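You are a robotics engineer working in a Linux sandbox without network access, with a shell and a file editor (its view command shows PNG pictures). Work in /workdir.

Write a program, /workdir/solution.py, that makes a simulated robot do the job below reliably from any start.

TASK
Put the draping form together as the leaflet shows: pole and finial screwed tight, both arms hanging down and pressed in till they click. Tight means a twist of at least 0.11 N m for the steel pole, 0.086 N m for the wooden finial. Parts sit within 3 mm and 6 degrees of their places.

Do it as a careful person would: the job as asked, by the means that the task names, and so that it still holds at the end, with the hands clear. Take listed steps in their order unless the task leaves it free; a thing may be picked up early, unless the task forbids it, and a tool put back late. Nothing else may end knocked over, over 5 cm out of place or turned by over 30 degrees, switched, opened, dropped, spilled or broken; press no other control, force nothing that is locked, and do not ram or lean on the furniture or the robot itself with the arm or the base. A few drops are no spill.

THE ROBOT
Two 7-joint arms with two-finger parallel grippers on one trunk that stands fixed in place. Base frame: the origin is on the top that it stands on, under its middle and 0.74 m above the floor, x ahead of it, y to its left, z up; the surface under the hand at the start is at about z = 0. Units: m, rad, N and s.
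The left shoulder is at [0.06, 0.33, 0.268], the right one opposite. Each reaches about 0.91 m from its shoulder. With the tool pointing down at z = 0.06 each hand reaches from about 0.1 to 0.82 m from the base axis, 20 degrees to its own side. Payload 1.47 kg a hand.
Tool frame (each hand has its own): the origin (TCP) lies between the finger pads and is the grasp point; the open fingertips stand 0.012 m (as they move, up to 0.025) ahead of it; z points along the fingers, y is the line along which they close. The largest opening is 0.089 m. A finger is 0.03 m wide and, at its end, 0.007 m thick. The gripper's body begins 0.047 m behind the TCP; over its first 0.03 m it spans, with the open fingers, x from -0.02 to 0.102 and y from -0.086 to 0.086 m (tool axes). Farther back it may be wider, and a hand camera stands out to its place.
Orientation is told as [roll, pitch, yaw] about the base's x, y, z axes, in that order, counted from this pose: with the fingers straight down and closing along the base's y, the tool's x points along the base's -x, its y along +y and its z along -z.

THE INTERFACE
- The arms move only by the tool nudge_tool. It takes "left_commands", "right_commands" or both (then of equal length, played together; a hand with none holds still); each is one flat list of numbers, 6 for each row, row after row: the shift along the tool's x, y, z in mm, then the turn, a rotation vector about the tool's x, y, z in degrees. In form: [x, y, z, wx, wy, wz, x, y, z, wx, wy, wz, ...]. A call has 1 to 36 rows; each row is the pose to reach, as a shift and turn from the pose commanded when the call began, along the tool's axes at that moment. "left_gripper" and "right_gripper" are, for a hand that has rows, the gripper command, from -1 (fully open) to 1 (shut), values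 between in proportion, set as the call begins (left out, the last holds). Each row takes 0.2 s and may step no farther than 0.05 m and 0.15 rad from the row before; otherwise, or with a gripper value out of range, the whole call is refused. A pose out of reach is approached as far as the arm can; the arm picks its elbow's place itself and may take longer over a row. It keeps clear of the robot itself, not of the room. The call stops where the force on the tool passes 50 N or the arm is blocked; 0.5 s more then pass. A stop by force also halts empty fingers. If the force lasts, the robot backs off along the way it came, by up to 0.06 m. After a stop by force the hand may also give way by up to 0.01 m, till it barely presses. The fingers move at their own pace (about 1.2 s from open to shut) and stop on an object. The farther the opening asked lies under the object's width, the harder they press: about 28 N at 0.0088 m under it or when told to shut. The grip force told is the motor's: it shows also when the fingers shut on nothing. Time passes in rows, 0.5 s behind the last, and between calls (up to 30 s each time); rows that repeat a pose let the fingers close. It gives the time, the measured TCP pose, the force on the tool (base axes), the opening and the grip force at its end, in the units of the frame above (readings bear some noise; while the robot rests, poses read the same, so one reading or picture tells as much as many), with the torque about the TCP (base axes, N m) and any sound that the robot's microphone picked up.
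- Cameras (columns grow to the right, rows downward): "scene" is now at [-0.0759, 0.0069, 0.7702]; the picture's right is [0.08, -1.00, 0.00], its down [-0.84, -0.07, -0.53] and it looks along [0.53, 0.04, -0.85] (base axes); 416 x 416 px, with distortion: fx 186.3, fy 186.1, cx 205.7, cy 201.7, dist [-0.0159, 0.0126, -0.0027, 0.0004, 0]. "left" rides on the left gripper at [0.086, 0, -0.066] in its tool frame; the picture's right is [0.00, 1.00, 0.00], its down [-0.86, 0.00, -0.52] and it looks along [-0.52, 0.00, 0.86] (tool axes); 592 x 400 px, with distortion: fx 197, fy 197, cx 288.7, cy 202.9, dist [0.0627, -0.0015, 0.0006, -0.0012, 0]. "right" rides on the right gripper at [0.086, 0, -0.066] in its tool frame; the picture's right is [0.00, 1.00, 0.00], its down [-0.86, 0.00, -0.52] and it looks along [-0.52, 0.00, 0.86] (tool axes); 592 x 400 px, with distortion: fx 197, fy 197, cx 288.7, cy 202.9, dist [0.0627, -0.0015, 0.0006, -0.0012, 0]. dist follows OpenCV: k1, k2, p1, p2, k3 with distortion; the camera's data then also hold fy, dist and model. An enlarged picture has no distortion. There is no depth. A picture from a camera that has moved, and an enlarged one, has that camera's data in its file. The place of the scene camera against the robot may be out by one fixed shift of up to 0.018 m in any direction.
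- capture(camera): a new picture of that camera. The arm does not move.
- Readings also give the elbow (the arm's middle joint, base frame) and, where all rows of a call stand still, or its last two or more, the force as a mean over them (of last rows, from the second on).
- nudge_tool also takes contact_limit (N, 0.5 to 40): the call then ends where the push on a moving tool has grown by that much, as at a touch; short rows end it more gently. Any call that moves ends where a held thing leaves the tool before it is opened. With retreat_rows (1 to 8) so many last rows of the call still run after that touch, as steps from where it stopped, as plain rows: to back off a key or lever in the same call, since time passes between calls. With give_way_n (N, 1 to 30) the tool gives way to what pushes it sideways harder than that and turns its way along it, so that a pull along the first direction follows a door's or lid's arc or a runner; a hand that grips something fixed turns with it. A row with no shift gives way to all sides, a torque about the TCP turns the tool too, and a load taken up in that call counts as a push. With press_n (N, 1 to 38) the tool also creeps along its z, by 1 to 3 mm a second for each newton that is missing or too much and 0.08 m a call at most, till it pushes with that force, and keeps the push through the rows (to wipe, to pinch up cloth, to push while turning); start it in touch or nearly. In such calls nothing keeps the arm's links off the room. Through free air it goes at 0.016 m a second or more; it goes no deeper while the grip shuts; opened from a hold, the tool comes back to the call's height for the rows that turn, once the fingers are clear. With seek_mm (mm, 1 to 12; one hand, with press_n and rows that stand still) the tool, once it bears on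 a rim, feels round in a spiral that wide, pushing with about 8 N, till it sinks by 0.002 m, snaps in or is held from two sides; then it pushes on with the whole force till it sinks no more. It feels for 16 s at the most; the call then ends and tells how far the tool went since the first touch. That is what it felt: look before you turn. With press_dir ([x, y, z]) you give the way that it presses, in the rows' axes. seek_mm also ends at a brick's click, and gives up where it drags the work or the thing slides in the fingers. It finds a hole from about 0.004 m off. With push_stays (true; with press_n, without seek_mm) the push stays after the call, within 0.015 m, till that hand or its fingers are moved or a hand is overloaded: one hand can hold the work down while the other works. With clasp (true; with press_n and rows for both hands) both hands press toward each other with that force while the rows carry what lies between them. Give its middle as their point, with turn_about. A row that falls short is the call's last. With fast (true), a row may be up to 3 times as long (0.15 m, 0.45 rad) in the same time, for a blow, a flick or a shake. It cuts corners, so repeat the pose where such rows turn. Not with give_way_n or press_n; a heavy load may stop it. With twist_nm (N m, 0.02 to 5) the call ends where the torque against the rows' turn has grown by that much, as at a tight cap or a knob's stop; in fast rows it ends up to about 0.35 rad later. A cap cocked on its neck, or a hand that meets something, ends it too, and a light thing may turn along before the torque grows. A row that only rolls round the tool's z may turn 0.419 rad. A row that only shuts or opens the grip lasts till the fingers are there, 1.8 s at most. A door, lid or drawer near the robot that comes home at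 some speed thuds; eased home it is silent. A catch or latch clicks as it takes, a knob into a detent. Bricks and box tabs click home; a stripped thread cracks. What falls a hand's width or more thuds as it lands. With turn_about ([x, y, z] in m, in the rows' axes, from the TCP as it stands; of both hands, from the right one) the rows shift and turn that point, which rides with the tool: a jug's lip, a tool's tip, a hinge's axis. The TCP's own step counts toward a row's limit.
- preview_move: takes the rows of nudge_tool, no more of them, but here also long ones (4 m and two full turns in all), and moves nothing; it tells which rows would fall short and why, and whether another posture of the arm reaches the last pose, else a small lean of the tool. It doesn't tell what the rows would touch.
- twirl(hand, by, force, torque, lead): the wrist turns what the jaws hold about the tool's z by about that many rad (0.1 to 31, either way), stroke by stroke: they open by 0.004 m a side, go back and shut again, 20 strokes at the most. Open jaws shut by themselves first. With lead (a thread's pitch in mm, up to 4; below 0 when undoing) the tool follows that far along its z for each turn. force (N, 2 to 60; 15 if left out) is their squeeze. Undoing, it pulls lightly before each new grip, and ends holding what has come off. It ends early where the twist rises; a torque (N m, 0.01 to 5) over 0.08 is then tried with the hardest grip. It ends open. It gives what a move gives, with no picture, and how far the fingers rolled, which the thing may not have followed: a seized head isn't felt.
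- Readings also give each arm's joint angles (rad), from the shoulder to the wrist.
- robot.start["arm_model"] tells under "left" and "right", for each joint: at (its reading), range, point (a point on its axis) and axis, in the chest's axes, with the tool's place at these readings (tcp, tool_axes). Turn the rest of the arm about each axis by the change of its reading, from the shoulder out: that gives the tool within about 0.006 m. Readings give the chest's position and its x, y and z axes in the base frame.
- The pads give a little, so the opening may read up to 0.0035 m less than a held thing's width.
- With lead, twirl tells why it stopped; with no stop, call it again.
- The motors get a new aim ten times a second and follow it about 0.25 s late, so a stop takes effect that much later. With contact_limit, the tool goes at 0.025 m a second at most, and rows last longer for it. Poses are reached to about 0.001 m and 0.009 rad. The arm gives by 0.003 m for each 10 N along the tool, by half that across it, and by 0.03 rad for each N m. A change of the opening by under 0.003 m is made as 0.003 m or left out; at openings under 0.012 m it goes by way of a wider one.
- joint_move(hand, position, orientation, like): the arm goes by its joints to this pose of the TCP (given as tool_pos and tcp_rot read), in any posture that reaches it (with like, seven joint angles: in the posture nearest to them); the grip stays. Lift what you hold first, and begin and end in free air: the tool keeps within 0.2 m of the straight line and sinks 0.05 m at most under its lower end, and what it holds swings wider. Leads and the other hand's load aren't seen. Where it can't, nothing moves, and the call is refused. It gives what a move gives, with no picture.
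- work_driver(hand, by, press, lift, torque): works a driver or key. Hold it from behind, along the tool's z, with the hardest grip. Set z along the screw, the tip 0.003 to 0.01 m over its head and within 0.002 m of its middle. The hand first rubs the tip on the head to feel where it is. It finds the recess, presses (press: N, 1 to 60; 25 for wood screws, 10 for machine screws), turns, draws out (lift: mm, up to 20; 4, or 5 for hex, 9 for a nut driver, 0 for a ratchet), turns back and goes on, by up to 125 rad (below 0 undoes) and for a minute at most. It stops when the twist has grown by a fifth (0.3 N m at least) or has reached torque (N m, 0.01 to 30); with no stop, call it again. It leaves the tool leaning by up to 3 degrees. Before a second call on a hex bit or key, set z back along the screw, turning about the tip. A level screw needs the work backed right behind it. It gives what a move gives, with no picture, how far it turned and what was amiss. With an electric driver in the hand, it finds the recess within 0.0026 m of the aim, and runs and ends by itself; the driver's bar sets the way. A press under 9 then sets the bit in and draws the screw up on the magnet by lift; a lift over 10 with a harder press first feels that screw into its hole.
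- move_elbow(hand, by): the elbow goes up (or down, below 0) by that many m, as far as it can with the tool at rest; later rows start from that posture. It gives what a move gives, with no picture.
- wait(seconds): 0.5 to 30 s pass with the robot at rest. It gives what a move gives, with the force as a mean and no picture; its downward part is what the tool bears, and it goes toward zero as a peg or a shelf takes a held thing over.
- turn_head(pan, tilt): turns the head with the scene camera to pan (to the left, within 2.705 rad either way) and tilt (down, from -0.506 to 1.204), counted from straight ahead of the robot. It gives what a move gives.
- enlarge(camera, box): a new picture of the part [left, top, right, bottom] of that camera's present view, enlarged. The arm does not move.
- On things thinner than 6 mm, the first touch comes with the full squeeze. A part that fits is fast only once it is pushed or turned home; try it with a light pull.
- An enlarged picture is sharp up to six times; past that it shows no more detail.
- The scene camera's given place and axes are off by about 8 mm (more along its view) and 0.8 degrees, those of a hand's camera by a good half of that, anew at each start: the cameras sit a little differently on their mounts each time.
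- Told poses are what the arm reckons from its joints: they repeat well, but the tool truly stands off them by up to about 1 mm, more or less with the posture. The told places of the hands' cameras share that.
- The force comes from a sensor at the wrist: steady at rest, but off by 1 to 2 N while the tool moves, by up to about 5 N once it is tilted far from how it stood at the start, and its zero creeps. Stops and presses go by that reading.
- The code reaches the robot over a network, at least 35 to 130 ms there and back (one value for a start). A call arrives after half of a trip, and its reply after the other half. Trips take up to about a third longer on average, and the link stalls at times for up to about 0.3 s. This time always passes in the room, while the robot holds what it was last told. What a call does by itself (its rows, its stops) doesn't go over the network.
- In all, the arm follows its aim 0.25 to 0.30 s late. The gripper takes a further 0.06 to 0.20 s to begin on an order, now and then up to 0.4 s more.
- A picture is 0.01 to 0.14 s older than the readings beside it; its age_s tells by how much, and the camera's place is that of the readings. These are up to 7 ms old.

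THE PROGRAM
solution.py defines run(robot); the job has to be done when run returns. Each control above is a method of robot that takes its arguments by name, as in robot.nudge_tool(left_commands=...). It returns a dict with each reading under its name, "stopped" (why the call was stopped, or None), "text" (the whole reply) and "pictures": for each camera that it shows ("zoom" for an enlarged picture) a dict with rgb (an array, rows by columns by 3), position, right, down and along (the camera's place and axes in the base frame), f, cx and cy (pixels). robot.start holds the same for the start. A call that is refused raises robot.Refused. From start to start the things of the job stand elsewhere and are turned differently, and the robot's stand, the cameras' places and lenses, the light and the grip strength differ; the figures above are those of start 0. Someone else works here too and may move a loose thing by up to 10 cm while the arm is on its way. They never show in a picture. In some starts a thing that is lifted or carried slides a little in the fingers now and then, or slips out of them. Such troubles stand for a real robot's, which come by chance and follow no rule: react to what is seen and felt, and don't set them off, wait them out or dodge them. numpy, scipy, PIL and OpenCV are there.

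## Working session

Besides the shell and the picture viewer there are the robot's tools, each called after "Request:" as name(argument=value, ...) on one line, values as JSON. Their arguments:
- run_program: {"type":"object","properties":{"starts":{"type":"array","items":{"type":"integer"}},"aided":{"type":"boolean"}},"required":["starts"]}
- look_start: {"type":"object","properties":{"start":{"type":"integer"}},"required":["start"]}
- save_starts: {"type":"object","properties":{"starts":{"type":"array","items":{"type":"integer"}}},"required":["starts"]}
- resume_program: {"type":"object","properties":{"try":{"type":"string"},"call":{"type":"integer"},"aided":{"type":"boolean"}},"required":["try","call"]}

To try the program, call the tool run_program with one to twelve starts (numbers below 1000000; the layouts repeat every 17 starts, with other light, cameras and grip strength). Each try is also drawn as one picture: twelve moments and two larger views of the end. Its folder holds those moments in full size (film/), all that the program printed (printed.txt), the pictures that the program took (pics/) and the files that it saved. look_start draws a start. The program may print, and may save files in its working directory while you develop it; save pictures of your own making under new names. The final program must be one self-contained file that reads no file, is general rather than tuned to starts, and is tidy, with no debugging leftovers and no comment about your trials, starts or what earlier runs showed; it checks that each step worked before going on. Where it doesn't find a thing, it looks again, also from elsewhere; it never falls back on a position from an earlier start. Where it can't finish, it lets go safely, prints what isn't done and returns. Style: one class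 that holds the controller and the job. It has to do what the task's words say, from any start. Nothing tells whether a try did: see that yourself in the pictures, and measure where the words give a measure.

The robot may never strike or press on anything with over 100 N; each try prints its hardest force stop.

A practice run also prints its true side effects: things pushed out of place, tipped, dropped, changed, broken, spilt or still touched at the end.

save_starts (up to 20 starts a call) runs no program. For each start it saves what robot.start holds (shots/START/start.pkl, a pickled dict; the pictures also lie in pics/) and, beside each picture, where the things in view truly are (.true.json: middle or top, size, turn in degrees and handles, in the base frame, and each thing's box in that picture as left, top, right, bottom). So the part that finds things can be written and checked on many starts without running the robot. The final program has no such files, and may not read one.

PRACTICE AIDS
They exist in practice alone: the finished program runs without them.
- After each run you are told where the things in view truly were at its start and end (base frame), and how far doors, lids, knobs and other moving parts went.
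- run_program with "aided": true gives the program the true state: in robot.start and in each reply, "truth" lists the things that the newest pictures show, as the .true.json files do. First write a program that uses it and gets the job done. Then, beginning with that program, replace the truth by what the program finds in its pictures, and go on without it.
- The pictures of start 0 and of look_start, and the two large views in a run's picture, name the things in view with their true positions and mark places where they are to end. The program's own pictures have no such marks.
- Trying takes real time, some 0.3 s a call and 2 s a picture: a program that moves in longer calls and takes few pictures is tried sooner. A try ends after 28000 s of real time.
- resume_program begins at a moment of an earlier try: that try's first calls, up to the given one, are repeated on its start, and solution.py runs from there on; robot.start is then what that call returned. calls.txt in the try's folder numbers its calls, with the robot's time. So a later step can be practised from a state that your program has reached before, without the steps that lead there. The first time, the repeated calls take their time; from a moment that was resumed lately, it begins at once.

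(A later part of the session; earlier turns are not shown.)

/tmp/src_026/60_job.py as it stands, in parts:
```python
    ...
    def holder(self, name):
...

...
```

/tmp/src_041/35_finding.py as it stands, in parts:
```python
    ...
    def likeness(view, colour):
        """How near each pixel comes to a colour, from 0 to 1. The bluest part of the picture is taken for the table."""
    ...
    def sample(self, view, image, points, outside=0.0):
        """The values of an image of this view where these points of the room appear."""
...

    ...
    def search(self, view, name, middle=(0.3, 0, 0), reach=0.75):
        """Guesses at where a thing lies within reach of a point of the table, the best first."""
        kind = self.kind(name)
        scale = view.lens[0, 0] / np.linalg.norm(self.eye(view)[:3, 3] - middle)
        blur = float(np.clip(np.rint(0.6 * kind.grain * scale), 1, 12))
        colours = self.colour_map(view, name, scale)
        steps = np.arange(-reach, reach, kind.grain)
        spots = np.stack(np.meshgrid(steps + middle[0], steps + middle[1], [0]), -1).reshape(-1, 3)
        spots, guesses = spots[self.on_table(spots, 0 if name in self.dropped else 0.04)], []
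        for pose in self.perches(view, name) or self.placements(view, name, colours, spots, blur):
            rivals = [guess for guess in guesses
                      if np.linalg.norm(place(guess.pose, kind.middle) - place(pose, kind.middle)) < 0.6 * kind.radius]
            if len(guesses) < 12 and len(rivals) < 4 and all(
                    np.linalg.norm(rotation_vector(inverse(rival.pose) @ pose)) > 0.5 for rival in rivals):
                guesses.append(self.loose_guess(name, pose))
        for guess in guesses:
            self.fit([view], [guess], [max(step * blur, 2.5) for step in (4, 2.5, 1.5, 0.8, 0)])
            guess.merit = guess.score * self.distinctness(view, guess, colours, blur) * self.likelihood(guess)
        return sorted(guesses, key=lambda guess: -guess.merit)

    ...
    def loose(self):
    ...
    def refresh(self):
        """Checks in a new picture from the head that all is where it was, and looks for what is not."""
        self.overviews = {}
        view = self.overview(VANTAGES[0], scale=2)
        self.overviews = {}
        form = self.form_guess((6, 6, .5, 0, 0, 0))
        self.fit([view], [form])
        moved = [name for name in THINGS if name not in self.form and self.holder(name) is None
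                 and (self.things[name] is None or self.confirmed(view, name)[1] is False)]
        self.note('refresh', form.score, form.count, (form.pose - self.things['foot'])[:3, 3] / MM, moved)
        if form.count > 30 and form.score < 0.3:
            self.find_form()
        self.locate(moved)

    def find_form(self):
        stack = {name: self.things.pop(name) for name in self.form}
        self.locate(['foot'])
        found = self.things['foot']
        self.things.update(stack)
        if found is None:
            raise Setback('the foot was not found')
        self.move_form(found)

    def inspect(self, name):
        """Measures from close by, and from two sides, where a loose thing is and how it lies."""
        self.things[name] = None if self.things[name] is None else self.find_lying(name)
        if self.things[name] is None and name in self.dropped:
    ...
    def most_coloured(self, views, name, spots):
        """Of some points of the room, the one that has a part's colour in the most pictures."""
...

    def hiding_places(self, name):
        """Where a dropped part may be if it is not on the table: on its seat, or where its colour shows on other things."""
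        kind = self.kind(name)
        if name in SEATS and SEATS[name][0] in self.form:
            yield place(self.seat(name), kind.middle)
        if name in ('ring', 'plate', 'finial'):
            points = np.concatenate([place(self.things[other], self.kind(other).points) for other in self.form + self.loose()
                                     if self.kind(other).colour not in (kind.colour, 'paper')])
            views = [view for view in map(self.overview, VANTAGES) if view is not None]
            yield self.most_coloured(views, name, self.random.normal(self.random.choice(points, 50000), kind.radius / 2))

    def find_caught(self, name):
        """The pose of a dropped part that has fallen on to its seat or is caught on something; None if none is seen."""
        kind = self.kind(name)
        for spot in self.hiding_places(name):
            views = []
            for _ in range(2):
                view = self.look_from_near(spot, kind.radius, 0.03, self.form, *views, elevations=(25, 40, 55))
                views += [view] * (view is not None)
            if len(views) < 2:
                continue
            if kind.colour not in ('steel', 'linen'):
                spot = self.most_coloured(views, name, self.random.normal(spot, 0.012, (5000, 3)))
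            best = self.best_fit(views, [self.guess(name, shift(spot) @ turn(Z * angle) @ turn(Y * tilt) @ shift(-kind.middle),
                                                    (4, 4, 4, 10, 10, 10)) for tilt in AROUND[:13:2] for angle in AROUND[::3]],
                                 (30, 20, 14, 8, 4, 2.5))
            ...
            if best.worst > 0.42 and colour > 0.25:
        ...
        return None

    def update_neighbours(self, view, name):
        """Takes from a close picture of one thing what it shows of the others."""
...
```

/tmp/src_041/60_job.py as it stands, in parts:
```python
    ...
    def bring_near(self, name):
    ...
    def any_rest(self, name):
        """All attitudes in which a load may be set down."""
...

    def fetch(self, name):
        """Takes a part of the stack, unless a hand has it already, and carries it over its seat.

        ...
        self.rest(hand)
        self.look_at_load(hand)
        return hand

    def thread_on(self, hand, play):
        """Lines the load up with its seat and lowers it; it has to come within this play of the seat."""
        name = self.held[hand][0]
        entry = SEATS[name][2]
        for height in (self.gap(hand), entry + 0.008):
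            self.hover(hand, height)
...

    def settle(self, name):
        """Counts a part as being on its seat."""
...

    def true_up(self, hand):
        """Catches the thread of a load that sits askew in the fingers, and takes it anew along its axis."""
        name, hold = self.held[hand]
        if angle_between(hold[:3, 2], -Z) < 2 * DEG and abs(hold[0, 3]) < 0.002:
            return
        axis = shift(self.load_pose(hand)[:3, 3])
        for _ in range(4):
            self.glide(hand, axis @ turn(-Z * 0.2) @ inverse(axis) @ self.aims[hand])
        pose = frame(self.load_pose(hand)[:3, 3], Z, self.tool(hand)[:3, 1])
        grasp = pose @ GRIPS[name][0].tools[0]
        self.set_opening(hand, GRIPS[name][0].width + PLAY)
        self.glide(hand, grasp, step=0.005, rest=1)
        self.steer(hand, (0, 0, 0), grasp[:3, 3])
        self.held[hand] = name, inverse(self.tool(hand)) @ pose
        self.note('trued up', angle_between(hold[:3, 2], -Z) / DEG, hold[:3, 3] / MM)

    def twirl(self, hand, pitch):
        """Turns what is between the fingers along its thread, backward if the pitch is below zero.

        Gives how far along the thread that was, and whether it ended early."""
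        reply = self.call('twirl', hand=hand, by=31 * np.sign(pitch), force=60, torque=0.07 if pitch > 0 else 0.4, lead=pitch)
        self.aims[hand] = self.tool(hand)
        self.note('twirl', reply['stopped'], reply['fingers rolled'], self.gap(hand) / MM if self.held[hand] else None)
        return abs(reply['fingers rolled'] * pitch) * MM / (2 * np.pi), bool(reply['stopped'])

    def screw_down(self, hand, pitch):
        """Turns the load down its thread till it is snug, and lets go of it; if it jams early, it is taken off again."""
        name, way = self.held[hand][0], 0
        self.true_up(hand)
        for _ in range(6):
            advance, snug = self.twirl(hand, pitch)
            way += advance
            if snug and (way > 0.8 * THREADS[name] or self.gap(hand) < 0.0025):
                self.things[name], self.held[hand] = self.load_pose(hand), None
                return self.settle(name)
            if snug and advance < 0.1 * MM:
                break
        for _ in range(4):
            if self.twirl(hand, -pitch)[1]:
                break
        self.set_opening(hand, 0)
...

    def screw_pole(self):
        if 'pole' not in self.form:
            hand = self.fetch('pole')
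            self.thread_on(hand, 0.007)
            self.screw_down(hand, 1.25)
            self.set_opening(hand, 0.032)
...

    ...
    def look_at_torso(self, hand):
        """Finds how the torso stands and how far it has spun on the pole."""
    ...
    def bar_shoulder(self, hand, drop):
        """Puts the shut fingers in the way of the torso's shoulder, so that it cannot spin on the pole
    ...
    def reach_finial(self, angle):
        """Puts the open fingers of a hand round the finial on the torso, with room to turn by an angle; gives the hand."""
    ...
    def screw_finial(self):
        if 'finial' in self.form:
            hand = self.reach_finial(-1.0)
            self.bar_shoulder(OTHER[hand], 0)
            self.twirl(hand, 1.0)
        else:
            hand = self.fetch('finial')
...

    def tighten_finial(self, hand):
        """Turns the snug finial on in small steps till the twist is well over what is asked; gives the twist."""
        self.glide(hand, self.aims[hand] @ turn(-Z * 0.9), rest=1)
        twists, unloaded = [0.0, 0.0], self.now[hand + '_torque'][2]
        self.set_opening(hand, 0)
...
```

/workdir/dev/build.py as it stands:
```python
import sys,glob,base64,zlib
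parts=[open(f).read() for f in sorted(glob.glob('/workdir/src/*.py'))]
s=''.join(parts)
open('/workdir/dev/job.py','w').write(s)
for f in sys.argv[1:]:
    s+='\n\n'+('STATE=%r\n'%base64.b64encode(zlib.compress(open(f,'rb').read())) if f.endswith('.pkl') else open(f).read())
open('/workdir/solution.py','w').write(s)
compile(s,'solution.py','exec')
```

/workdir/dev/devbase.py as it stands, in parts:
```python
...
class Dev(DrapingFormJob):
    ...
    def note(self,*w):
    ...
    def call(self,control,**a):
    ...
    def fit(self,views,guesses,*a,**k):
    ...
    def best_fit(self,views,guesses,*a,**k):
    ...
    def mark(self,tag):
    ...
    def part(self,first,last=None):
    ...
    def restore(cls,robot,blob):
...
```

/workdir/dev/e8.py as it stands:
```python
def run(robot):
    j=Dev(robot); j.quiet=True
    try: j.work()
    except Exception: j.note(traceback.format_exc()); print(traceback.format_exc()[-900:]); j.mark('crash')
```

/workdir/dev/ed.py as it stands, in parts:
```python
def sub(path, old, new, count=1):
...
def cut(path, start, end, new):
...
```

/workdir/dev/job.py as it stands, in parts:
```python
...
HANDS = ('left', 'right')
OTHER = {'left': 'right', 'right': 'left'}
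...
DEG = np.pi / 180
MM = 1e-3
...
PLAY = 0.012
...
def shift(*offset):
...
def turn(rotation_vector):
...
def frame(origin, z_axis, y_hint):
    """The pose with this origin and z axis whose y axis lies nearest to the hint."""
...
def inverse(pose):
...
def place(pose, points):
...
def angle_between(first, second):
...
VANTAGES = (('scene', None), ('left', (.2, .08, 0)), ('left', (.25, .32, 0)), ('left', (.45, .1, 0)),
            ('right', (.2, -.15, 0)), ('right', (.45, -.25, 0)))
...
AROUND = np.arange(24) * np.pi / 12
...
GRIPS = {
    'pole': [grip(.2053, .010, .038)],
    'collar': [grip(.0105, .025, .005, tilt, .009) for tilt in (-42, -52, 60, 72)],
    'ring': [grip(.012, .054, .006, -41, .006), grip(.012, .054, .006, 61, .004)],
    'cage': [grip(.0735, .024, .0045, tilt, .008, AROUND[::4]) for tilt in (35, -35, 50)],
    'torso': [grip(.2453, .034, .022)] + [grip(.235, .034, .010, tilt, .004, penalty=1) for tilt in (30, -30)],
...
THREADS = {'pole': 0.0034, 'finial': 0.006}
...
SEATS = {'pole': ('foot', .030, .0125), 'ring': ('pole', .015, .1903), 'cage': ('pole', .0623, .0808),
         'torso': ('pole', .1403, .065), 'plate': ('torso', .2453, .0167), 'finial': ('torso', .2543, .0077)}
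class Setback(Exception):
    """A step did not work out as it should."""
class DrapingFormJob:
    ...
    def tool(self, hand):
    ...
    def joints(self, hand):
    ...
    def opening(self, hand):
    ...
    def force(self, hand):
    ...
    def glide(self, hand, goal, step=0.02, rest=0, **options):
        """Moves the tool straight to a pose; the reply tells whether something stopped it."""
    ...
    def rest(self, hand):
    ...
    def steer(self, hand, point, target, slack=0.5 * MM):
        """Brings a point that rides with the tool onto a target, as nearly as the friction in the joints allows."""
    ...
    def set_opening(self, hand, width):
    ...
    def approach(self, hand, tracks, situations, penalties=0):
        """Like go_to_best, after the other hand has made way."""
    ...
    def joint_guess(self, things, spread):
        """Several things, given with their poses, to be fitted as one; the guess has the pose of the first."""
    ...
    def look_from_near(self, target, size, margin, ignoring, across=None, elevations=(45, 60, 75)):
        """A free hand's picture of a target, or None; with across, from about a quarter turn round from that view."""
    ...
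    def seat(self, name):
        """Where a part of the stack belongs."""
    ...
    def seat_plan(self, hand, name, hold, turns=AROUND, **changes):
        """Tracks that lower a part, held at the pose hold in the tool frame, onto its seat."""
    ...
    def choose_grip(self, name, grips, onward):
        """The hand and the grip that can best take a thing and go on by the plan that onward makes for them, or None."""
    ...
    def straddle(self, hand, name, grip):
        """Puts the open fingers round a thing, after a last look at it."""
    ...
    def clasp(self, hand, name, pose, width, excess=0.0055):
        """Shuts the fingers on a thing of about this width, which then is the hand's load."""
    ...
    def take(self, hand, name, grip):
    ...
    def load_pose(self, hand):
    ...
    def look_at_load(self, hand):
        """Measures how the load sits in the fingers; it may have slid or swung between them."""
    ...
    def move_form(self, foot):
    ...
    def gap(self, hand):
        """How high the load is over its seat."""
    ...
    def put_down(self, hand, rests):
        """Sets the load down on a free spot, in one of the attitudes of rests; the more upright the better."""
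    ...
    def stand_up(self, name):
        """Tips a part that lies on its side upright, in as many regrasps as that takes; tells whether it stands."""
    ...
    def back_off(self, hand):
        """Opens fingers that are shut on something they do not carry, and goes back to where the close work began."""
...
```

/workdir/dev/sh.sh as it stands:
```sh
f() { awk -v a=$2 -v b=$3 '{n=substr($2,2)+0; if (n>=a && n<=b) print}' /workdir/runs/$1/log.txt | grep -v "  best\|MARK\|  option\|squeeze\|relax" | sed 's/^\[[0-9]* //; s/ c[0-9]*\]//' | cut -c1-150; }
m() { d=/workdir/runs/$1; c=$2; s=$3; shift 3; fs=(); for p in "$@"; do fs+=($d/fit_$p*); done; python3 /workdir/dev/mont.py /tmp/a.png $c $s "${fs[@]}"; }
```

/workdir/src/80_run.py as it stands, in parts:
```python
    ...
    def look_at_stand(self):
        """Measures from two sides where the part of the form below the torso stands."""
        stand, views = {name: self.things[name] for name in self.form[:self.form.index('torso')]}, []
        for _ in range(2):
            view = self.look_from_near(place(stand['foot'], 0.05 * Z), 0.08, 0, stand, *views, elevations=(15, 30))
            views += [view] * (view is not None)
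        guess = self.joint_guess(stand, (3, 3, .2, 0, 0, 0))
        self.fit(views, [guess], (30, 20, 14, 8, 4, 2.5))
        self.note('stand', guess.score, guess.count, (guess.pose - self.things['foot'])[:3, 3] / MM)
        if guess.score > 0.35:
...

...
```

```bash
cd /workdir; python3 - <<'EOF'
exec(open('/workdir/dev/ed.py').read())
cut('60_job.py','    def fetch(self, name):','    def thread_on(self, hand, play):','''    def on_seat(self, name):
        """Whether a part of the stack sits in its place, or on its thread, although it is not counted so yet."""
        error = inverse(self.seat(name)) @ self.things[name]
        return (np.linalg.norm(error[:2, 3]) < 0.006 and error[2, 2] > 0.98
                and -0.004 < error[2, 3] < (SEATS[name][2] if name in THREADS else 0.004))

    def fetch(self, name):
        """Takes a part of the stack, unless a hand has it already, and carries it over its seat; gives the hand.

        A part that is found on its thread is only taken hold of. For another one found in its place there is no hand."""
        hand = self.holder(name)
        if hand is not None and self.load_pose(hand)[2, 2] < 0.9:
            self.put_down(hand, self.any_rest(name))
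            hand = None
        if hand is None:
            self.inspect(name)
            if self.on_seat(name) and name not in THREADS:
                return None
            if not self.stand_up(name):
                raise Setback(f'the {name} could not be stood up')
            choice = self.choose_grip(name, GRIPS[name], lambda hand, hold, **changes: self.seat_plan(
                hand, name, hold, AROUND[::2], **changes))
            if choice is None:
                self.bring_near(name)
                raise Setback(f'the {name} was out of reach')
            hand, grip = choice
            if self.on_seat(name):
                self.straddle(hand, name, grip)
                self.clasp(hand, name, self.things[name], grip.width)
                self.things[name] = None
                return hand
            self.take(hand, name, grip)
            self.mark(name + '_taken')
        if self.approach(hand, *self.seat_plan(hand, name, self.held[hand][1])) is None:
            raise Setback(f'the {name} cannot be brought to its seat')
        self.rest(hand)
        self.look_at_load(hand)
        return hand

''')
cut('60_job.py','    def true_up(self, hand):','    def screw_pole(self):','''    def true_up(self, hand):
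        """Catches the thread of a load that sits askew in the fingers, and takes it anew along its axis."""
        name, hold = self.held[hand]
        if angle_between(hold[:3, 2], -Z) < 2 * DEG and abs(hold[0, 3]) < 0.002:
            return
        axis = shift(self.load_pose(hand)[:3, 3])
        for _ in range(4):
            self.glide(hand, axis @ turn(-Z * 0.2) @ inverse(axis) @ self.aims[hand])
        pose = frame(self.load_pose(hand)[:3, 3], Z, self.tool(hand)[:3, 1])
        grasp = pose @ GRIPS[name][0].tools[0]
        self.set_opening(hand, GRIPS[name][0].width + PLAY)
        self.glide(hand, grasp, step=0.005, rest=1)
        self.steer(hand, (0, 0, 0), grasp[:3, 3])
        self.held[hand] = name, inverse(self.tool(hand)) @ pose
        self.note('trued up', angle_between(hold[:3, 2], -Z) / DEG, hold[:3, 3] / MM)

    def stroke(self, hand, pitch):
        """Turns what is between the fingers a quarter turn along its thread, backward if the pitch is below zero.

        Longer strokes would swing the elbow about. Gives the way along the thread, and whether the twist rose."""
        arm, sense = self.arms[hand], np.sign(pitch)
        wound = sense * self.joints(hand)[6] * np.sign(arm.axes[6] @ arm.tool[:3, 2])
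        if wound > 0.8:
            self.glide(hand, self.aims[hand] @ turn(-Z * sense * (wound - 0.4)))
        begun = self.aims[hand].copy()
        reply = self.call('twirl', hand=hand, by=1.6 * sense, force=60, torque=0.07 if pitch > 0 else 0.4, lead=pitch)
        self.aims[hand] = self.tool(hand)
        self.note('twirl', reply['stopped'], reply['fingers rolled'], self.tool(hand)[:3, 3], self.joints(hand), self.opening(hand), self.force(hand))
        if self.opening(hand) < 0.005:
            raise Setback('there is nothing to turn between the fingers')
        begun[2, 3] += pitch * MM * -abs(reply['fingers rolled']) / (2 * np.pi)
        self.glide(hand, begun)
        return abs(reply['fingers rolled']) * pitch * MM / (2 * np.pi), bool(reply['stopped'])

    def screw_down(self, hand, pitch):
        """Lets the load stand on its thread and turns it down till it is snug; where it jams early, it is turned back."""
        self.true_up(hand)
        name, level = self.held[hand][0], self.tool(hand)[2, 3] - self.gap(hand)
        self.things[name], self.held[hand] = self.load_pose(hand), None
        self.dropped.add(name)
        way = jams = 0
        while way < THREADS[name] + 3 * pitch * MM and jams < 6:
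            advance, snug = self.stroke(hand, pitch)
            way, jams = way + advance, jams + snug
            if snug and (way > 0.8 * THREADS[name] or self.tool(hand)[2, 3] < level + 0.0025):
                return self.settle(name)
            if snug and jams % 2 == 0:
                way += sum(self.stroke(hand, -pitch)[0] for _ in range(3))
        raise Setback(f'the {name} did not take its thread')

''')
sub('60_job.py','''            self.thread_on(hand, 0.007)
            self.screw_down(hand, 1.25)''','''            if self.gap(hand) > SEATS['pole'][2]:
                self.thread_on(hand, 0.007)
            self.screw_down(hand, 1.25)''')
sub('60_job.py','''            hand = self.reach_finial(-1.0)
            self.bar_shoulder(OTHER[hand], 0)
            self.twirl(hand, 1.0)
''','''            hand = self.reach_finial(-1.6)
            self.bar_shoulder(OTHER[hand], 0)
            any(self.stroke(hand, 1.0)[1] for _ in range(8))
''')
sub('60_job.py','''            self.look_at_load(hand)
            self.thread_on(hand, 0.007)
            self.mark('finial_on')''','''            if self.gap(hand) > SEATS['finial'][2]:
                self.look_at_load(hand)
                self.thread_on(hand, 0.007)
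            self.mark('finial_on')''')
sub('60_job.py','''        self.glide(hand, self.aims[hand] @ turn(-Z * 0.9), rest=1)
        twists, unloaded = [0.0, 0.0], self.now[hand + '_torque'][2]''','''        twists, unloaded = [0.0, 0.0], self.rest(hand)[hand + '_torque'][2]''')
sub('35_finding.py','if form.count > 30 and form.score < 0.3:','if form.count > 30 and form.score < 0.45:')
sub('35_finding.py','''        self.move_form(found)
''','''        self.move_form(found)
        view = 'torso' in self.form and self.look_from_near(place(self.things['torso'], 0.16 * Z), 0.1, 0, self.form)
        if view:
            self.look_at_torso(view.camera)
''')
EOF
grep -n "twirl" src/*.py | cut -c1-120
cat > dev/x7.py <<'EOF'
def run(robot):
    j=Dev.restore(robot,STATE); j.quiet=True; h='right'
    for k in range(8): j.stroke(h,1.0)
    for k in range(3): j.stroke(h,-1.0)
    j.things['finial'],j.held[h]=j.load_pose(h),None; j.dropped.add('finial')
    for hand in HANDS: j.back_off(hand)
    j.part(9,9)
    print(''.join(l[:175]+'\n' for l in open('log.txt').read().splitlines() if 'best' not in l and 'option' not in l)[-6500:])
EOF
python3 dev/build.py dev/devbase.py runs/041_start95/state_finial_on.pkl dev/x7.py
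```

```text
src/60_job.py:129:        reply = self.call('twirl', hand=hand, by=1.6 * sense, force=60, torque=0.07 if pitch > 0 else 
src/60_job.py:131:        self.note('twirl', reply['stopped'], reply['fingers rolled'], self.tool(hand)[:3, 3], self.joi
```

```bash
cd /workdir; python3 - <<'EOF'
exec(open('/workdir/dev/ed.py').read())
sub('60_job.py','''        begun = self.aims[hand].copy()
''','''        begun = self.aims[hand]
''')
sub('60_job.py','''        begun[2, 3] += pitch * MM * -abs(reply['fingers rolled']) / (2 * np.pi)
        self.glide(hand, begun)
        return abs(reply['fingers rolled']) * pitch * MM / (2 * np.pi), bool(reply['stopped'])
''','''        advance = abs(reply['fingers rolled']) * pitch * MM / (2 * np.pi)
        self.glide(hand, shift(-advance * Z) @ begun)
        return advance, bool(reply['stopped'])
''')
sub('60_job.py','''        name, level = self.held[hand][0], self.tool(hand)[2, 3] - self.gap(hand)
''','''        name = self.held[hand][0]
        least = min(0.8 * THREADS[name], self.gap(hand) - 0.0025)
''')
sub('60_job.py','''            if snug and (way > 0.8 * THREADS[name] or self.tool(hand)[2, 3] < level + 0.0025):''','''            if snug and way >= least:''')
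EOF
python3 dev/build.py dev/devbase.py runs/041_start95/state_finial_on.pkl dev/x7.py
```

```text
(no output)
```

Request:
resume_program(try="041_start95", call=533)

```text
start 95: the program ran to its end; ended at 1396 s after 219 calls; force stops 0; side effects: none; picture: runs/043_start95/film.png
truly, at the start (base frame, m): cast iron foot middle [0.188, -0.13, 0.022], turned 68.0 degrees; ring pincushion middle [0.398, -0.001, 0.012], turned -177.0 degrees; skirt cage middle [0.186, 0.255, 0.039], turned -83.0 degrees; linen torso middle [0.518, -0.11, 0.131], turned -66.0 degrees; neck plate middle [0.253, -0.289, 0.005], turned -78.0 degrees; steel pole middle [0.109, 0.119, 0.119], turned -78.0 degrees; wooden finial middle [0.214, 0.047, 0.013], turned -104.0 degrees; padded arm middle [0.464, -0.392, 0.016], turned 69.0 degrees; padded arm middle [0.449, -0.259, 0.016], turned 88.0 degrees; draping form leaflet middle [0.514, 0.303, 0.133], turned -69.0 degrees; peg block middle [0.115, 0.09, 0.015], turned -78.0 degrees
truly, at the end (base frame, m): cast iron foot middle [0.188, -0.13, 0.022], turned 68.0 degrees; ring pincushion middle [0.189, -0.131, 0.058], turned 141.0 degrees; skirt cage middle [0.189, -0.13, 0.131], turned -122.0 degrees; linen torso middle [0.187, -0.13, 0.302], turned -123.0 degrees; neck plate middle [0.187, -0.13, 0.42], turned -132.0 degrees; steel pole middle [0.188, -0.13, 0.133], turned -85.0 degrees; wooden finial middle [0.187, -0.131, 0.445], turned -107.0 degrees; padded arm middle [0.464, -0.392, 0.016], turned 69.0 degrees; padded arm middle [0.449, -0.259, 0.016], turned 88.0 degrees; peg block middle [0.115, 0.089, 0.015], turned -78.0 degrees
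0.4623] [0.22 -0.76 0.35 1.91 0.26 1.95 0.58] 0.0389 [-0.4 0.6 -0.2]
[1157 #705 c62] twirl None 1.606 [0.1875 -0.1312 0.4615] [0.22 -0.77 0.36 1.92 0.26 1.95 0.58] 0.0389 [-0.4 0.5 -0.4]
[1168 #707 c62] twirl None 1.606 [0.188 -0.1322 0.4617] [0.22 -0.77 0.35 1.92 0.26 1.95 0.58] 0.0389 [-0.2 0.6 -0.4]
[1180 #709 c62] twirl None 1.606 [0.188 -0.1321 0.4613] [0.22 -0.77 0.36 1.92 0.26 1.95 0.58] 0.0389 [-0.7 0.5 -0.2]
[1192 #711 c62] twirl None 1.606 [0.1878 -0.1328 0.4609] [0.22 -0.77 0.36 1.92 0.26 1.95 0.58] 0.0389 [-0.2 0.4 -0.7]
[1204 #713 c62] twirl None 1.606 [0.1874 -0.1317 0.4607] [0.22 -0.77 0.35 1.92 0.26 1.95 0.58] 0.0389 [-0.4 0.8 -0.5]
[1216 #715 c62] twirl None 1.606 [0.1882 -0.1314 0.4609] [0.22 -0.77 0.36 1.92 0.26 1.94 0.58] 0.0389 [-0.3 0.3 0]
[1228 #717 c62] twirl None 1.606 [0.1875 -0.1313 0.4603] [0.22 -0.76 0.36 1.92 0.26 1.95 0.58] 0.0389 [-0.5 0 -0.7]
[1240 #719 c62] twirl None 1.606 [0.1881 -0.1321 0.4596] [0.22 -0.78 0.36 1.93 0.26 1.94 0.57] 0.0389 [-0.4 0.3 -0.1]
[1252 #721 c62] twirl None 1.606 [0.1883 -0.1316 0.4601] [0.22 -0.77 0.36 1.92 0.26 1.95 0.58] 0.0389 [-0.7 0.2 -0.7]
[1264 #723 c62] twirl None 1.606 [0.1877 -0.1323 0.4595] [0.22 -0.78 0.36 1.93 0.26 1.94 0.58] 0.0389 [-0.8 0.3 -0.5]
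[1276 #725 c62] twirl None 1.606 [0.1888 -0.1316 0.4592] [0.22 -0.77 0.36 1.93 0.26 1.94 0.58] 0.0389 [-0.5 0.1 -0.1]
[1287 #727 c62] twirl None 1.606 [0.1874 -0.1315 0.4588] [0.22 -0.77 0.36 1.93 0.26 1.95 0.58] 0.0389 [-0.7 0.3 -0.6]
[1299 #729 c62] twirl None 1.606 [0.1876 -0.1322 0.4589] [0.22 -0.78 0.36 1.93 0.26 1.94 0.58] 0.0389 [-0.6 0.4 -0.7]
[1311 #731 c62] twirl None 1.606 [0.1878 -0.1315 0.4586] [0.22 -0.78 0.36 1.93 0.26 1.94 0.58] 0.0389 [-0.5 -0.2 0.1]
[1323 #733 c62] twirl None 1.606 [0.1877 -0.1328 0.4584] [0.22 -0.78 0.36 1.93 0.26 1.94 0.58] 0.0389 [-0.6 0.1 -0.3]
[1335 #735 c62] twirl None 1.606 [0.1886 -0.1321 0.4577] [0.22 -0.78 0.35 1.94 0.27 1.94 0.57] 0.0389 [-0.5 0.3 -0.4]
[1346 #737 c62] twirl None 1.606 [0.1871 -0.1317 0.4579] [0.22 -0.78 0.36 1.93 0.26 1.94 0.58] 0.0389 [-0.5 0 -0.5]
[1358 #739 c62] twirl None 1.606 [0.1881 -0.1322 0.457] [0.22 -0.78 0.36 1.94 0.26 1.94 0.58] 0.0389 [-0.1 0 -0.7]
[1377 #741 c62] twirl the twist at the wrist rose to the torque asked for 0.559 [0.188 -0.132 0.4576] [0.71 -0.69 0.14 1.95 0.10 1.89 -0.64] 0.0389 [-0.5 -0.1 -0.5]
[1385 #748 c62] finial twists [0 0 0.02 0.11 0.15 0.16]
[1387 #751 c66] upper 0.7475 372 [0.58 1.09 -0.03] [0.35 0.22 -80.44]
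[1396 #752 c66] MARK step9
```

```bash
cd /workdir; source dev/sh.sh; f 043_start95 530 700 | cut -c1-135 | awk '!/twirl/ || (++n<=16)'
```

```text
#534 twirl None 1.606 [0.1857 -0.1298 0.4638] [0.83 -0.67 0.10 1.92 0.05 1.90 0.38] 0.0389 [-0.3 0.2 -0.7]
#536 twirl None 1.606 [0.1871 -0.1292 0.4643] [0.60 -0.68 0.20 1.91 0.13 1.91 0.26] 0.0389 [-0.6 0.6 -0.7]
#538 twirl None 1.606 [0.1858 -0.1302 0.4638] [0.47 -0.71 0.26 1.91 0.17 1.92 0.18] 0.0389 [-0.6 0.5 -0.7]
#540 twirl None 1.606 [0.1864 -0.1307 0.4634] [0.41 -0.72 0.29 1.91 0.19 1.93 0.15] 0.0389 [-0.7 0.5 -0.8]
#542 twirl None 1.606 [0.1869 -0.1304 0.4637] [0.37 -0.73 0.30 1.91 0.21 1.93 0.13] 0.0389 [-0.9 0.3 -0.5]
#544 twirl None 1.606 [0.1861 -0.1304 0.4631] [0.37 -0.73 0.30 1.91 0.20 1.93 0.13] 0.0389 [-0.4 0.4 -0.9]
#546 twirl None 1.606 [0.1864 -0.1299 0.4627] [0.37 -0.73 0.30 1.92 0.21 1.93 0.13] 0.0389 [-0.40 0.30 -1.00]
#548 twirl None 1.606 [0.1877 -0.1305 0.4625] [0.37 -0.73 0.31 1.92 0.20 1.93 0.13] 0.0389 [-0.6 0.5 -0.9]
#551 twirl None -1.606 [0.1866 -0.1304 0.4629] [1.10 -0.67 -0.04 1.92 -0.04 1.89 -1.89] 0.0389 [-0.7 0.8 -0.8]
#553 twirl None -1.606 [0.1872 -0.1305 0.4627] [1.09 -0.67 -0.04 1.92 -0.03 1.89 -1.90] 0.0389 [-0.4 0.6 -0.7]
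#555 twirl None -1.606 [0.1868 -0.1306 0.4635] [1.09 -0.67 -0.04 1.92 -0.03 1.89 -1.91] 0.0389 [-0.40 1.00 -0.90]
#567 refresh 0.7183 301 [0.3875 -0.2518 -0.0119] []
#574 inspected finial [0.0837 0.1063 0.0582 0] 0.078 [0.2323 -0.0233 -0.0004] [0.00 0.00 1.00]
#581 caught finial 0.4483 177 0.8582 [0.1382 -0.1201 0.4287] [0.0877 0.4216 0.9025]
#581 tilt finial 25.51
#586 close look finial 0.05807 0.05807 114 [-1.35 -0.69 0.08]
#586 SETBACK the finial the finial is not where it was
#595 refresh 0.6925 311 [0.4821 -0.2678 0.0019] []
#603 inspected finial [0.071 0] 0.01235 [0.1244 -0.1433 0.0144] [0.9193 0.3535 0.173]
#611 caught finial 0.2528 196 0.6401 [0.1814 -0.1345 0.4494] [-0.5908 0.0402 0.8058]
#647 caught finial 0.3687 69 0.1797 [0.3988 -0.2561 -0.0024] [0.9161 -0.0079 0.4009]
#647 SETBACK the finial the finial was not found
#655 refresh 0.6829 315 [0.3486 -0.1041 -0.0148] ['finial']
#664   located scene finial 0.3546 [0.5729 -0.3067 0.0297]
#667   located left finial 0.3588 [0.4336 -0.2608 0.0094]
#670   located left finial 0.2485 [0.2102 0.6661 0.0297]
#673   located left finial 0.5577 [0.1684 -0.1239 0.0094]
#677   located right finial 0.5643 [0.2031 -0.1077 0.0094]
#680   located right finial 0.4088 [0.5136 -0.2678 0.0094]
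#681 inspected finial [0] None None None
#688 caught finial 0.6978 204 0.8301 [0.1879 -0.1322 0.4291] [-0.0129 -0.0121 0.9998]
#688 tilt finial 1.013
#692 close look finial 0.9995 0.9995 149 [0.2277 0.4423 0.6801]
#694 close look finial 0.8883 0.8839 305 [0.0562 -0.1374 -0.2997]
#697 closed finial 0.0263 27.7 [-0.6 0.7 -0.1]
```

```bash
cd /workdir; python3 - <<'EOF'
exec(open('/workdir/dev/ed.py').read())
cut('35_finding.py','    def hiding_places(self, name):','    def update_neighbours(self, view, name):','''    def views_of(self, spot, size):
        """Up to two close pictures of a spot on or near the form, from different sides."""
        views = []
        for _ in range(2):
            view = self.look_from_near(spot, size, 0.03, self.form, *views, elevations=(25, 40, 55))
            views += [view] * (view is not None)
        return views

    def hiding_places(self, name):
        """Pictures and guesses for a part that is not on the table: on its seat, or where its colour shows on other things."""
        kind, spots = self.kind(name), []
        if name in SEATS and SEATS[name][0] in self.form:
            spot = place(self.seat(name), kind.middle)
            views = self.views_of(spot, kind.radius)
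            yield views, [self.guess(name, self.seat(name) @ shift(0, 0, height) @ turn(Z * kind.period * share), (2, 2, 2, 1, 1, 5))
                          for height in (0, 0.003, 0.006) for share in np.arange(0, 1, 1 / (1 + 5 * (kind.period > 0)))]
            yield views, self.tumbled(name, views, spot)
        if name in ('ring', 'plate', 'finial'):
            points = np.concatenate([place(self.things[other], self.kind(other).points) for other in self.form + self.loose()
                                     if self.kind(other).colour not in (kind.colour, 'paper')])
            spot = self.most_coloured([view for view in map(self.overview, VANTAGES) if view is not None], name,
                                      self.random.normal(self.random.choice(points, 50000), kind.radius / 2))
            views = self.views_of(spot, kind.radius)
            yield views, self.tumbled(name, views, spot)

    def tumbled(self, name, views, spot):
        """Guesses for a part in any attitude near a spot."""
        kind = self.kind(name)
        if views and kind.colour not in ('steel', 'linen'):
            spot = self.most_coloured(views, name, self.random.normal(spot, 0.012, (5000, 3)))
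        return [self.guess(name, shift(spot) @ turn(Z * angle) @ turn(Y * tilt) @ shift(-kind.middle), (4, 4, 4, 10, 10, 10))
                for tilt in AROUND[:13:2] for angle in AROUND[::3]]

    def find_caught(self, name):
        """The pose of a dropped part that is on its seat or is caught on something; None if none is seen."""
        kind = self.kind(name)
        for views, guesses in self.hiding_places(name):
            if len(views) == 2:
                best = self.best_fit(views, guesses, (30, 20, 14, 8, 4, 2.5))
                colour = min(self.sample(view, self.likeness(view, kind.colour), place(best.pose, kind.samples)).mean()
                             for view in views)
                self.note('caught', name, best.worst, best.count, colour, best.pose[:3, 3], best.pose[:3, 2])
                if best.worst > 0.42 and colour > 0.25:
                    return best.pose
        return None

''')
sub('35_finding.py','        kind, spots = self.kind(name), []\n        if name in SEATS','        kind = self.kind(name)\n        if name in SEATS')
sub('80_run.py','''        stand, views = {name: self.things[name] for name in self.form[:self.form.index('torso')]}, []
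        for _ in range(2):
            view = self.look_from_near(place(stand['foot'], 0.05 * Z), 0.08, 0, stand, *views, elevations=(15, 30))
            views += [view] * (view is not None)
        guess = self.joint_guess(stand, (3, 3, .2, 0, 0, 0))
        self.fit(views, [guess], (30, 20, 14, 8, 4, 2.5))
''','''        guess = self.joint_guess({name: self.things[name] for name in self.form[:self.form.index('torso')]}, (3, 3, .2, 0, 0, 0))
        self.fit(self.views_of(place(guess.pose, 0.05 * Z), 0.06, (15, 30)), [guess], (30, 20, 14, 8, 4, 2.5))
''')
sub('35_finding.py','def views_of(self, spot, size):','def views_of(self, spot, size, elevations=(25, 40, 55)):')
sub('35_finding.py','*views, elevations=(25, 40, 55))','*views, elevations=elevations)')
EOF
cat > dev/x7.py <<'EOF'
def run(robot):
    j=Dev.restore(robot,STATE); j.quiet=True; h='right'
    for k in range(14): j.stroke(h,1.0)
    j.things['finial'],j.held[h]=j.load_pose(h),None; j.dropped.add('finial')
    for hand in HANDS: j.back_off(hand)
    j.part(9)
    print(''.join(l[:135]+'\n' for l in open('log.txt').read().splitlines() if any(k in l for k in('caught','SETB','twist','stand','straight','pressed','rose','Error')))[-3500:])
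EOF
python3 dev/build.py dev/devbase.py runs/041_start95/state_finial_on.pkl dev/x7.py
```

```text
(no output)
```

Request:
resume_program(try="041_start95", call=533)

```text
start 95: the program ran to its end; ended at 1617 s after 383 calls; force stops 0; side effects: none; picture: runs/044_start95/film.png
truly, at the start (base frame, m): cast iron foot middle [0.188, -0.13, 0.022], turned 68.0 degrees; ring pincushion middle [0.398, -0.001, 0.012], turned -177.0 degrees; skirt cage middle [0.186, 0.255, 0.039], turned -83.0 degrees; linen torso middle [0.518, -0.11, 0.131], turned -66.0 degrees; neck plate middle [0.253, -0.289, 0.005], turned -78.0 degrees; steel pole middle [0.109, 0.119, 0.119], turned -78.0 degrees; wooden finial middle [0.214, 0.047, 0.013], turned -104.0 degrees; padded arm middle [0.464, -0.392, 0.016], turned 69.0 degrees; padded arm middle [0.449, -0.259, 0.016], turned 88.0 degrees; draping form leaflet middle [0.514, 0.303, 0.133], turned -69.0 degrees; peg block middle [0.115, 0.09, 0.015], turned -78.0 degrees
truly, at the end (base frame, m): cast iron foot middle [0.188, -0.13, 0.022], turned 68.0 degrees; ring pincushion middle [0.189, -0.131, 0.058], turned 141.0 degrees; skirt cage middle [0.188, -0.13, 0.131], turned 54.0 degrees; linen torso middle [0.188, -0.13, 0.302], turned -138.0 degrees; neck plate middle [0.188, -0.13, 0.42], turned -147.0 degrees; steel pole middle [0.188, -0.13, 0.133], turned -85.0 degrees; wooden finial middle [0.188, -0.13, 0.445], turned -128.0 degrees; padded arm middle [0.132, -0.18, 0.281], turned -48.0 degrees; padded arm middle [0.243, -0.079, 0.28], turned 132.0 degrees
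The draping form is put together.
[999 #586 c8] caught finial 0.4674 202 0.7178 [0.1894 -0.1284 0.4265] [-0.0044 0.0038 1]
[1154 #621 c9] twirl the twist at the wrist rose to the torque asked for 1.187 [0.1887 -0.1285 0.4584] [-0.04 -0.85 0.45 1.92 0.36 1.99
[1163 #627 c9] finial twists [0 0 0.13 0.2 0.24]
[1353 #748 c51] pressed True 0.5102
[1543 #866 c96] pressed True 0.7705
[1568 #890 c101] stand 0.6218 1547 [0.1312 0.7004 0.1918]
[1606 #913 c110] straight [0.7968 0.3697 0]
```

```bash
cd /workdir; python3 dev/build.py dev/devbase.py dev/e8.py; cp -r src /tmp/src_045
```

```text
(no output)
```

Request:
run_program(starts=[98,99,100,101,103,112])

```text
start 98: the program ran to its end; ended at 2033 s after 1187 calls; force stops 0; side effects: none; picture: runs/045_start98/film.png
truly, at the start (base frame, m): cast iron foot middle [0.204, 0.064, 0.022], turned 147.0 degrees; ring pincushion middle [0.431, -0.018, 0.012], turned -178.0 degrees; skirt cage middle [0.419, 0.403, 0.039], turned -87.0 degrees; linen torso middle [0.416, -0.205, 0.131], turned 125.0 degrees; neck plate middle [0.421, 0.065, 0.005], turned 19.0 degrees; steel pole middle [0.275, 0.304, 0.119], turned -125.0 degrees; wooden finial middle [0.291, 0.226, 0.015], turned 108.0 degrees; padded arm middle [0.075, -0.181, 0.016], turned 28.0 degrees; padded arm middle [0.185, -0.205, 0.016], turned 56.0 degrees; peg block middle [0.258, 0.28, 0.015], turned -125.0 degrees
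truly, at the end (base frame, m): cast iron foot middle [0.204, 0.064, 0.022], turned 147.0 degrees; ring pincushion middle [0.203, 0.064, 0.058], turned -157.0 degrees; skirt cage middle [0.204, 0.064, 0.131], turned -98.0 degrees; linen torso middle [0.202, 0.066, 0.302], turned -54.0 degrees; neck plate middle [0.202, 0.069, 0.42], turned 144.0 degrees; steel pole middle [0.204, 0.064, 0.133], turned -155.0 degrees; wooden finial middle [0.201, 0.07, 0.445], turned 0.0 degrees; padded arm middle [0.517, 0.068, 0.016], turned -25.0 degrees; padded arm middle [0.159, 0.127, 0.278], turned -144.0 degrees
the cage: the cage did not go down on to its seat
the first arm: the arm 1 slipped out of the fingers
the second arm: the peg of arm 2 did not go into its socket
the second arm: the peg of arm 2 did not go into its socket
the second arm: the arm 2 slipped out of the fingers
the second arm: no way was found to mount arm 2
the second arm: no way was found to mount arm 2
the second arm: no way was found to mount arm 2
the second arm: no way was found to mount arm 2
the second arm: no way was found to mount arm 2
the second arm: no way was found to mount arm 2
the second arm: no way was found to mount arm 2
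the second arm: no way was found to mount arm 2
the second arm: no way was found to mount arm 2
the second arm: no way was found to mount arm 2
the second arm: no way was found to mount arm 2
Not done: the second arm, setting the torso straight

start 99: the program ran to its end; ended at 1520 s after 941 calls; force stops 0; side effects: none; picture: runs/045_start99/film.png
truly, at the start (base frame, m): cast iron foot middle [0.355, -0.089, 0.022], turned 45.0 degrees; ring pincushion middle [0.33, 0.06, 0.012], turned -41.0 degrees; skirt cage middle [0.245, 0.161, 0.039], turned -49.0 degrees; linen torso middle [0.562, -0.181, 0.131], turned -49.0 degrees; neck plate middle [0.214, -0.176, 0.005], turned 151.0 degrees; steel pole middle [0.173, 0.006, 0.119], turned -82.0 degrees; wooden finial middle [0.171, 0.071, 0.015], turned 5.0 degrees; padded arm middle [0.464, -0.459, 0.016], turned 80.0 degrees; padded arm middle [0.358, -0.345, 0.016], turned 113.0 degrees; draping form leaflet middle [0.505, 0.246, 0.133], turned -69.0 degrees; peg block middle [0.177, -0.024, 0.015], turned -82.0 degrees
truly, at the end (base frame, m): cast iron foot middle [0.356, -0.086, 0.022], turned 47.0 degrees; ring pincushion middle [0.357, -0.086, 0.058], turned -3.0 degrees; skirt cage middle [0.355, -0.087, 0.132], turned 75.0 degrees; linen torso middle [0.436, 0.066, 0.037], turned 31.0 degrees; neck plate middle [0.214, -0.176, 0.005], turned 151.0 degrees; steel pole middle [0.356, -0.086, 0.133], turned -69.0 degrees; wooden finial middle [0.57, -0.361, 0.021], turned -51.0 degrees; padded arm middle [0.464, -0.459, 0.016], turned 80.0 degrees; padded arm middle [0.358, -0.345, 0.016], turned 113.0 degrees
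the torso: the torso slipped out of the fingers
the torso: the torso was not found
the torso: the torso was not found
the torso: the torso was not found
the torso: the torso was not found
the torso: the torso was not found
the torso: the torso was not found
the torso: the torso was not found
the torso: the torso was not found
the torso: the torso was not found
the torso: the torso was not found
the torso: the torso was not found
the torso: the torso was not found
the torso: the torso was not found
Not done: the torso, the neck plate, the finial, the first arm, the second arm, setting the torso straight

start 100: the program ran to its end; ended at 1800 s after 981 calls; force stops 0; side effects: none; picture: runs/045_start100/film.png
truly, at the start (base frame, m): cast iron foot middle [0.364, -0.08, 0.022], turned 131.0 degrees; ring pincushion middle [0.296, 0.087, 0.012], turned -165.0 degrees; skirt cage middle [0.222, 0.196, 0.039], turned -37.0 degrees; linen torso middle [0.598, -0.102, 0.131], turned -141.0 degrees; neck plate middle [0.426, 0.083, 0.005], turned -93.0 degrees; steel pole middle [0.129, 0.027, 0.119], turned -45.0 degrees; wooden finial middle [0.497, 0.017, 0.015], turned -47.0 degrees; padded arm middle [0.455, -0.405, 0.016], turned 77.0 degrees; padded arm middle [0.396, -0.223, 0.016], turned 129.0 degrees; draping form leaflet middle [0.434, 0.37, 0.133], turned -60.0 degrees; peg block middle [0.15, 0.005, 0.015], turned -45.0 degrees
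truly, at the end (base frame, m): cast iron foot middle [0.364, -0.08, 0.022], turned 131.0 degrees; ring pincushion middle [0.363, -0.08, 0.058], turned -106.0 degrees; skirt cage middle [0.364, -0.08, 0.131], turned -8.0 degrees; linen torso middle [0.365, -0.08, 0.302], turned 85.0 degrees; neck plate middle [0.363, -0.079, 0.42], turned 25.0 degrees; wooden finial middle [0.364, -0.079, 0.445], turned 51.0 degrees; padded arm middle [0.359, -0.155, 0.281], turned -5.0 degrees; padded arm middle [0.369, -0.005, 0.28], turned 175.0 degrees
making room: no place was found for the finial
the cage: the cage is not where it was
making room: the finial was not found
the second arm: the arm 2 is out of reach
The draping form is put together.

start 101: the program ran to its end; ended at 1548 s after 862 calls; force stops 0; side effects: none; picture: runs/045_start101/film.png
truly, at the start (base frame, m): cast iron foot middle [0.171, 0.086, 0.022], turned 73.0 degrees; ring pincushion middle [0.406, 0.254, 0.012], turned -150.0 degrees; skirt cage middle [0.485, 0.423, 0.039], turned -121.0 degrees; linen torso middle [0.431, -0.05, 0.131], turned 28.0 degrees; neck plate middle [0.189, 0.252, 0.005], turned 15.0 degrees; steel pole middle [0.303, 0.401, 0.119], turned -103.0 degrees; wooden finial middle [0.198, 0.253, 0.022], turned 92.0 degrees; padded arm middle [0.149, -0.123, 0.016], turned 95.0 degrees; padded arm middle [0.339, -0.168, 0.016], turned 83.0 degrees; peg block middle [0.297, 0.372, 0.015], turned -103.0 degrees; draping form leaflet middle [0.698, 0.316, 0.133], turned -112.0 degrees
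truly, at the end (base frame, m): cast iron foot middle [0.171, 0.091, 0.022], turned 75.0 degrees; ring pincushion middle [0.17, 0.09, 0.058], turned -164.0 degrees; skirt cage middle [0.171, 0.09, 0.131], turned 36.0 degrees; linen torso middle [0.17, 0.092, 0.302], turned -125.0 degrees; neck plate middle [0.17, 0.092, 0.42], turned -141.0 degrees; steel pole middle [0.171, 0.091, 0.133], turned -177.0 degrees; wooden finial middle [0.17, 0.092, 0.445], turned 40.0 degrees; padded arm middle [0.127, 0.03, 0.281], turned -35.0 degrees; padded arm middle [0.214, 0.153, 0.28], turned 145.0 degrees
The draping form is put together.

start 103: the program ran to its end; ended at 1848 s after 987 calls; force stops 0; side effects: none; picture: runs/045_start103/film.png
truly, at the start (base frame, m): cast iron foot middle [0.283, 0.123, 0.022], turned -177.0 degrees; ring pincushion middle [0.409, 0.193, 0.012], turned -77.0 degrees; skirt cage middle [0.401, 0.407, 0.039], turned -98.0 degrees; linen torso middle [0.264, -0.075, 0.131], turned -119.0 degrees; neck plate middle [0.123, -0.035, 0.005], turned -103.0 degrees; steel pole middle [0.244, 0.361, 0.119], turned -116.0 degrees; wooden finial middle [0.144, 0.079, 0.015], turned 69.0 degrees; padded arm middle [0.212, -0.294, 0.016], turned 100.0 degrees; padded arm middle [0.089, -0.169, 0.016], turned 78.0 degrees; draping form leaflet middle [0.628, 0.2, 0.133], turned -114.0 degrees; peg block middle [0.231, 0.334, 0.015], turned -116.0 degrees
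truly, at the end (base frame, m): cast iron foot middle [0.29, 0.124, 0.022], turned -178.0 degrees; ring pincushion middle [0.29, 0.124, 0.058], turned -138.0 degrees; skirt cage middle [0.29, 0.123, 0.131], turned 63.0 degrees; linen torso middle [0.288, 0.124, 0.302], turned -66.0 degrees; neck plate middle [0.288, 0.124, 0.42], turned -61.0 degrees; steel pole middle [0.29, 0.124, 0.133], turned -172.0 degrees; wooden finial middle [0.288, 0.124, 0.445], turned 94.0 degrees; padded arm middle [0.323, 0.056, 0.281], turned 24.0 degrees; padded arm middle [0.259, 0.193, 0.28], turned -156.0 degrees
screwing the pole on: the pole is out of reach
screwing the pole on: the pole is out of reach
screwing the pole on: the pole was out of reach
setting the torso straight: the torso still leans
The draping form is put together.

start 112: the program ran to its end; ended at 1656 s after 986 calls; force stops 0; side effects: none; picture: runs/045_start112/film.png
truly, at the start (base frame, m): cast iron foot middle [0.188, -0.13, 0.022], turned 68.0 degrees; ring pincushion middle [0.398, -0.001, 0.012], turned -177.0 degrees; skirt cage middle [0.186, 0.255, 0.039], turned -83.0 degrees; linen torso middle [0.518, -0.11, 0.131], turned -66.0 degrees; neck plate middle [0.253, -0.289, 0.005], turned -78.0 degrees; steel pole middle [0.109, 0.119, 0.119], turned -78.0 degrees; wooden finial middle [0.214, 0.047, 0.013], turned -104.0 degrees; padded arm middle [0.464, -0.392, 0.016], turned 69.0 degrees; padded arm middle [0.449, -0.259, 0.016], turned 88.0 degrees; draping form leaflet middle [0.514, 0.303, 0.133], turned -69.0 degrees
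truly, at the end (base frame, m): cast iron foot middle [0.186, -0.129, 0.022], turned 63.0 degrees; ring pincushion middle [0.187, -0.129, 0.058], turned 93.0 degrees; skirt cage middle [0.186, -0.129, 0.131], turned 156.0 degrees; linen torso middle [0.185, -0.128, 0.302], turned -124.0 degrees; neck plate middle [0.186, -0.128, 0.42], turned -42.0 degrees; steel pole middle [0.186, -0.129, 0.133], turned -111.0 degrees; wooden finial middle [0.187, -0.128, 0.445], turned -28.0 degrees; padded arm middle [0.144, -0.191, 0.281], turned -34.0 degrees; padded arm middle [0.228, -0.066, 0.28], turned 146.0 degrees
the pincushion: the ring is not where it was
setting the torso straight: the torso still leans
setting the torso straight: the torso still leans
The draping form is put together.
```

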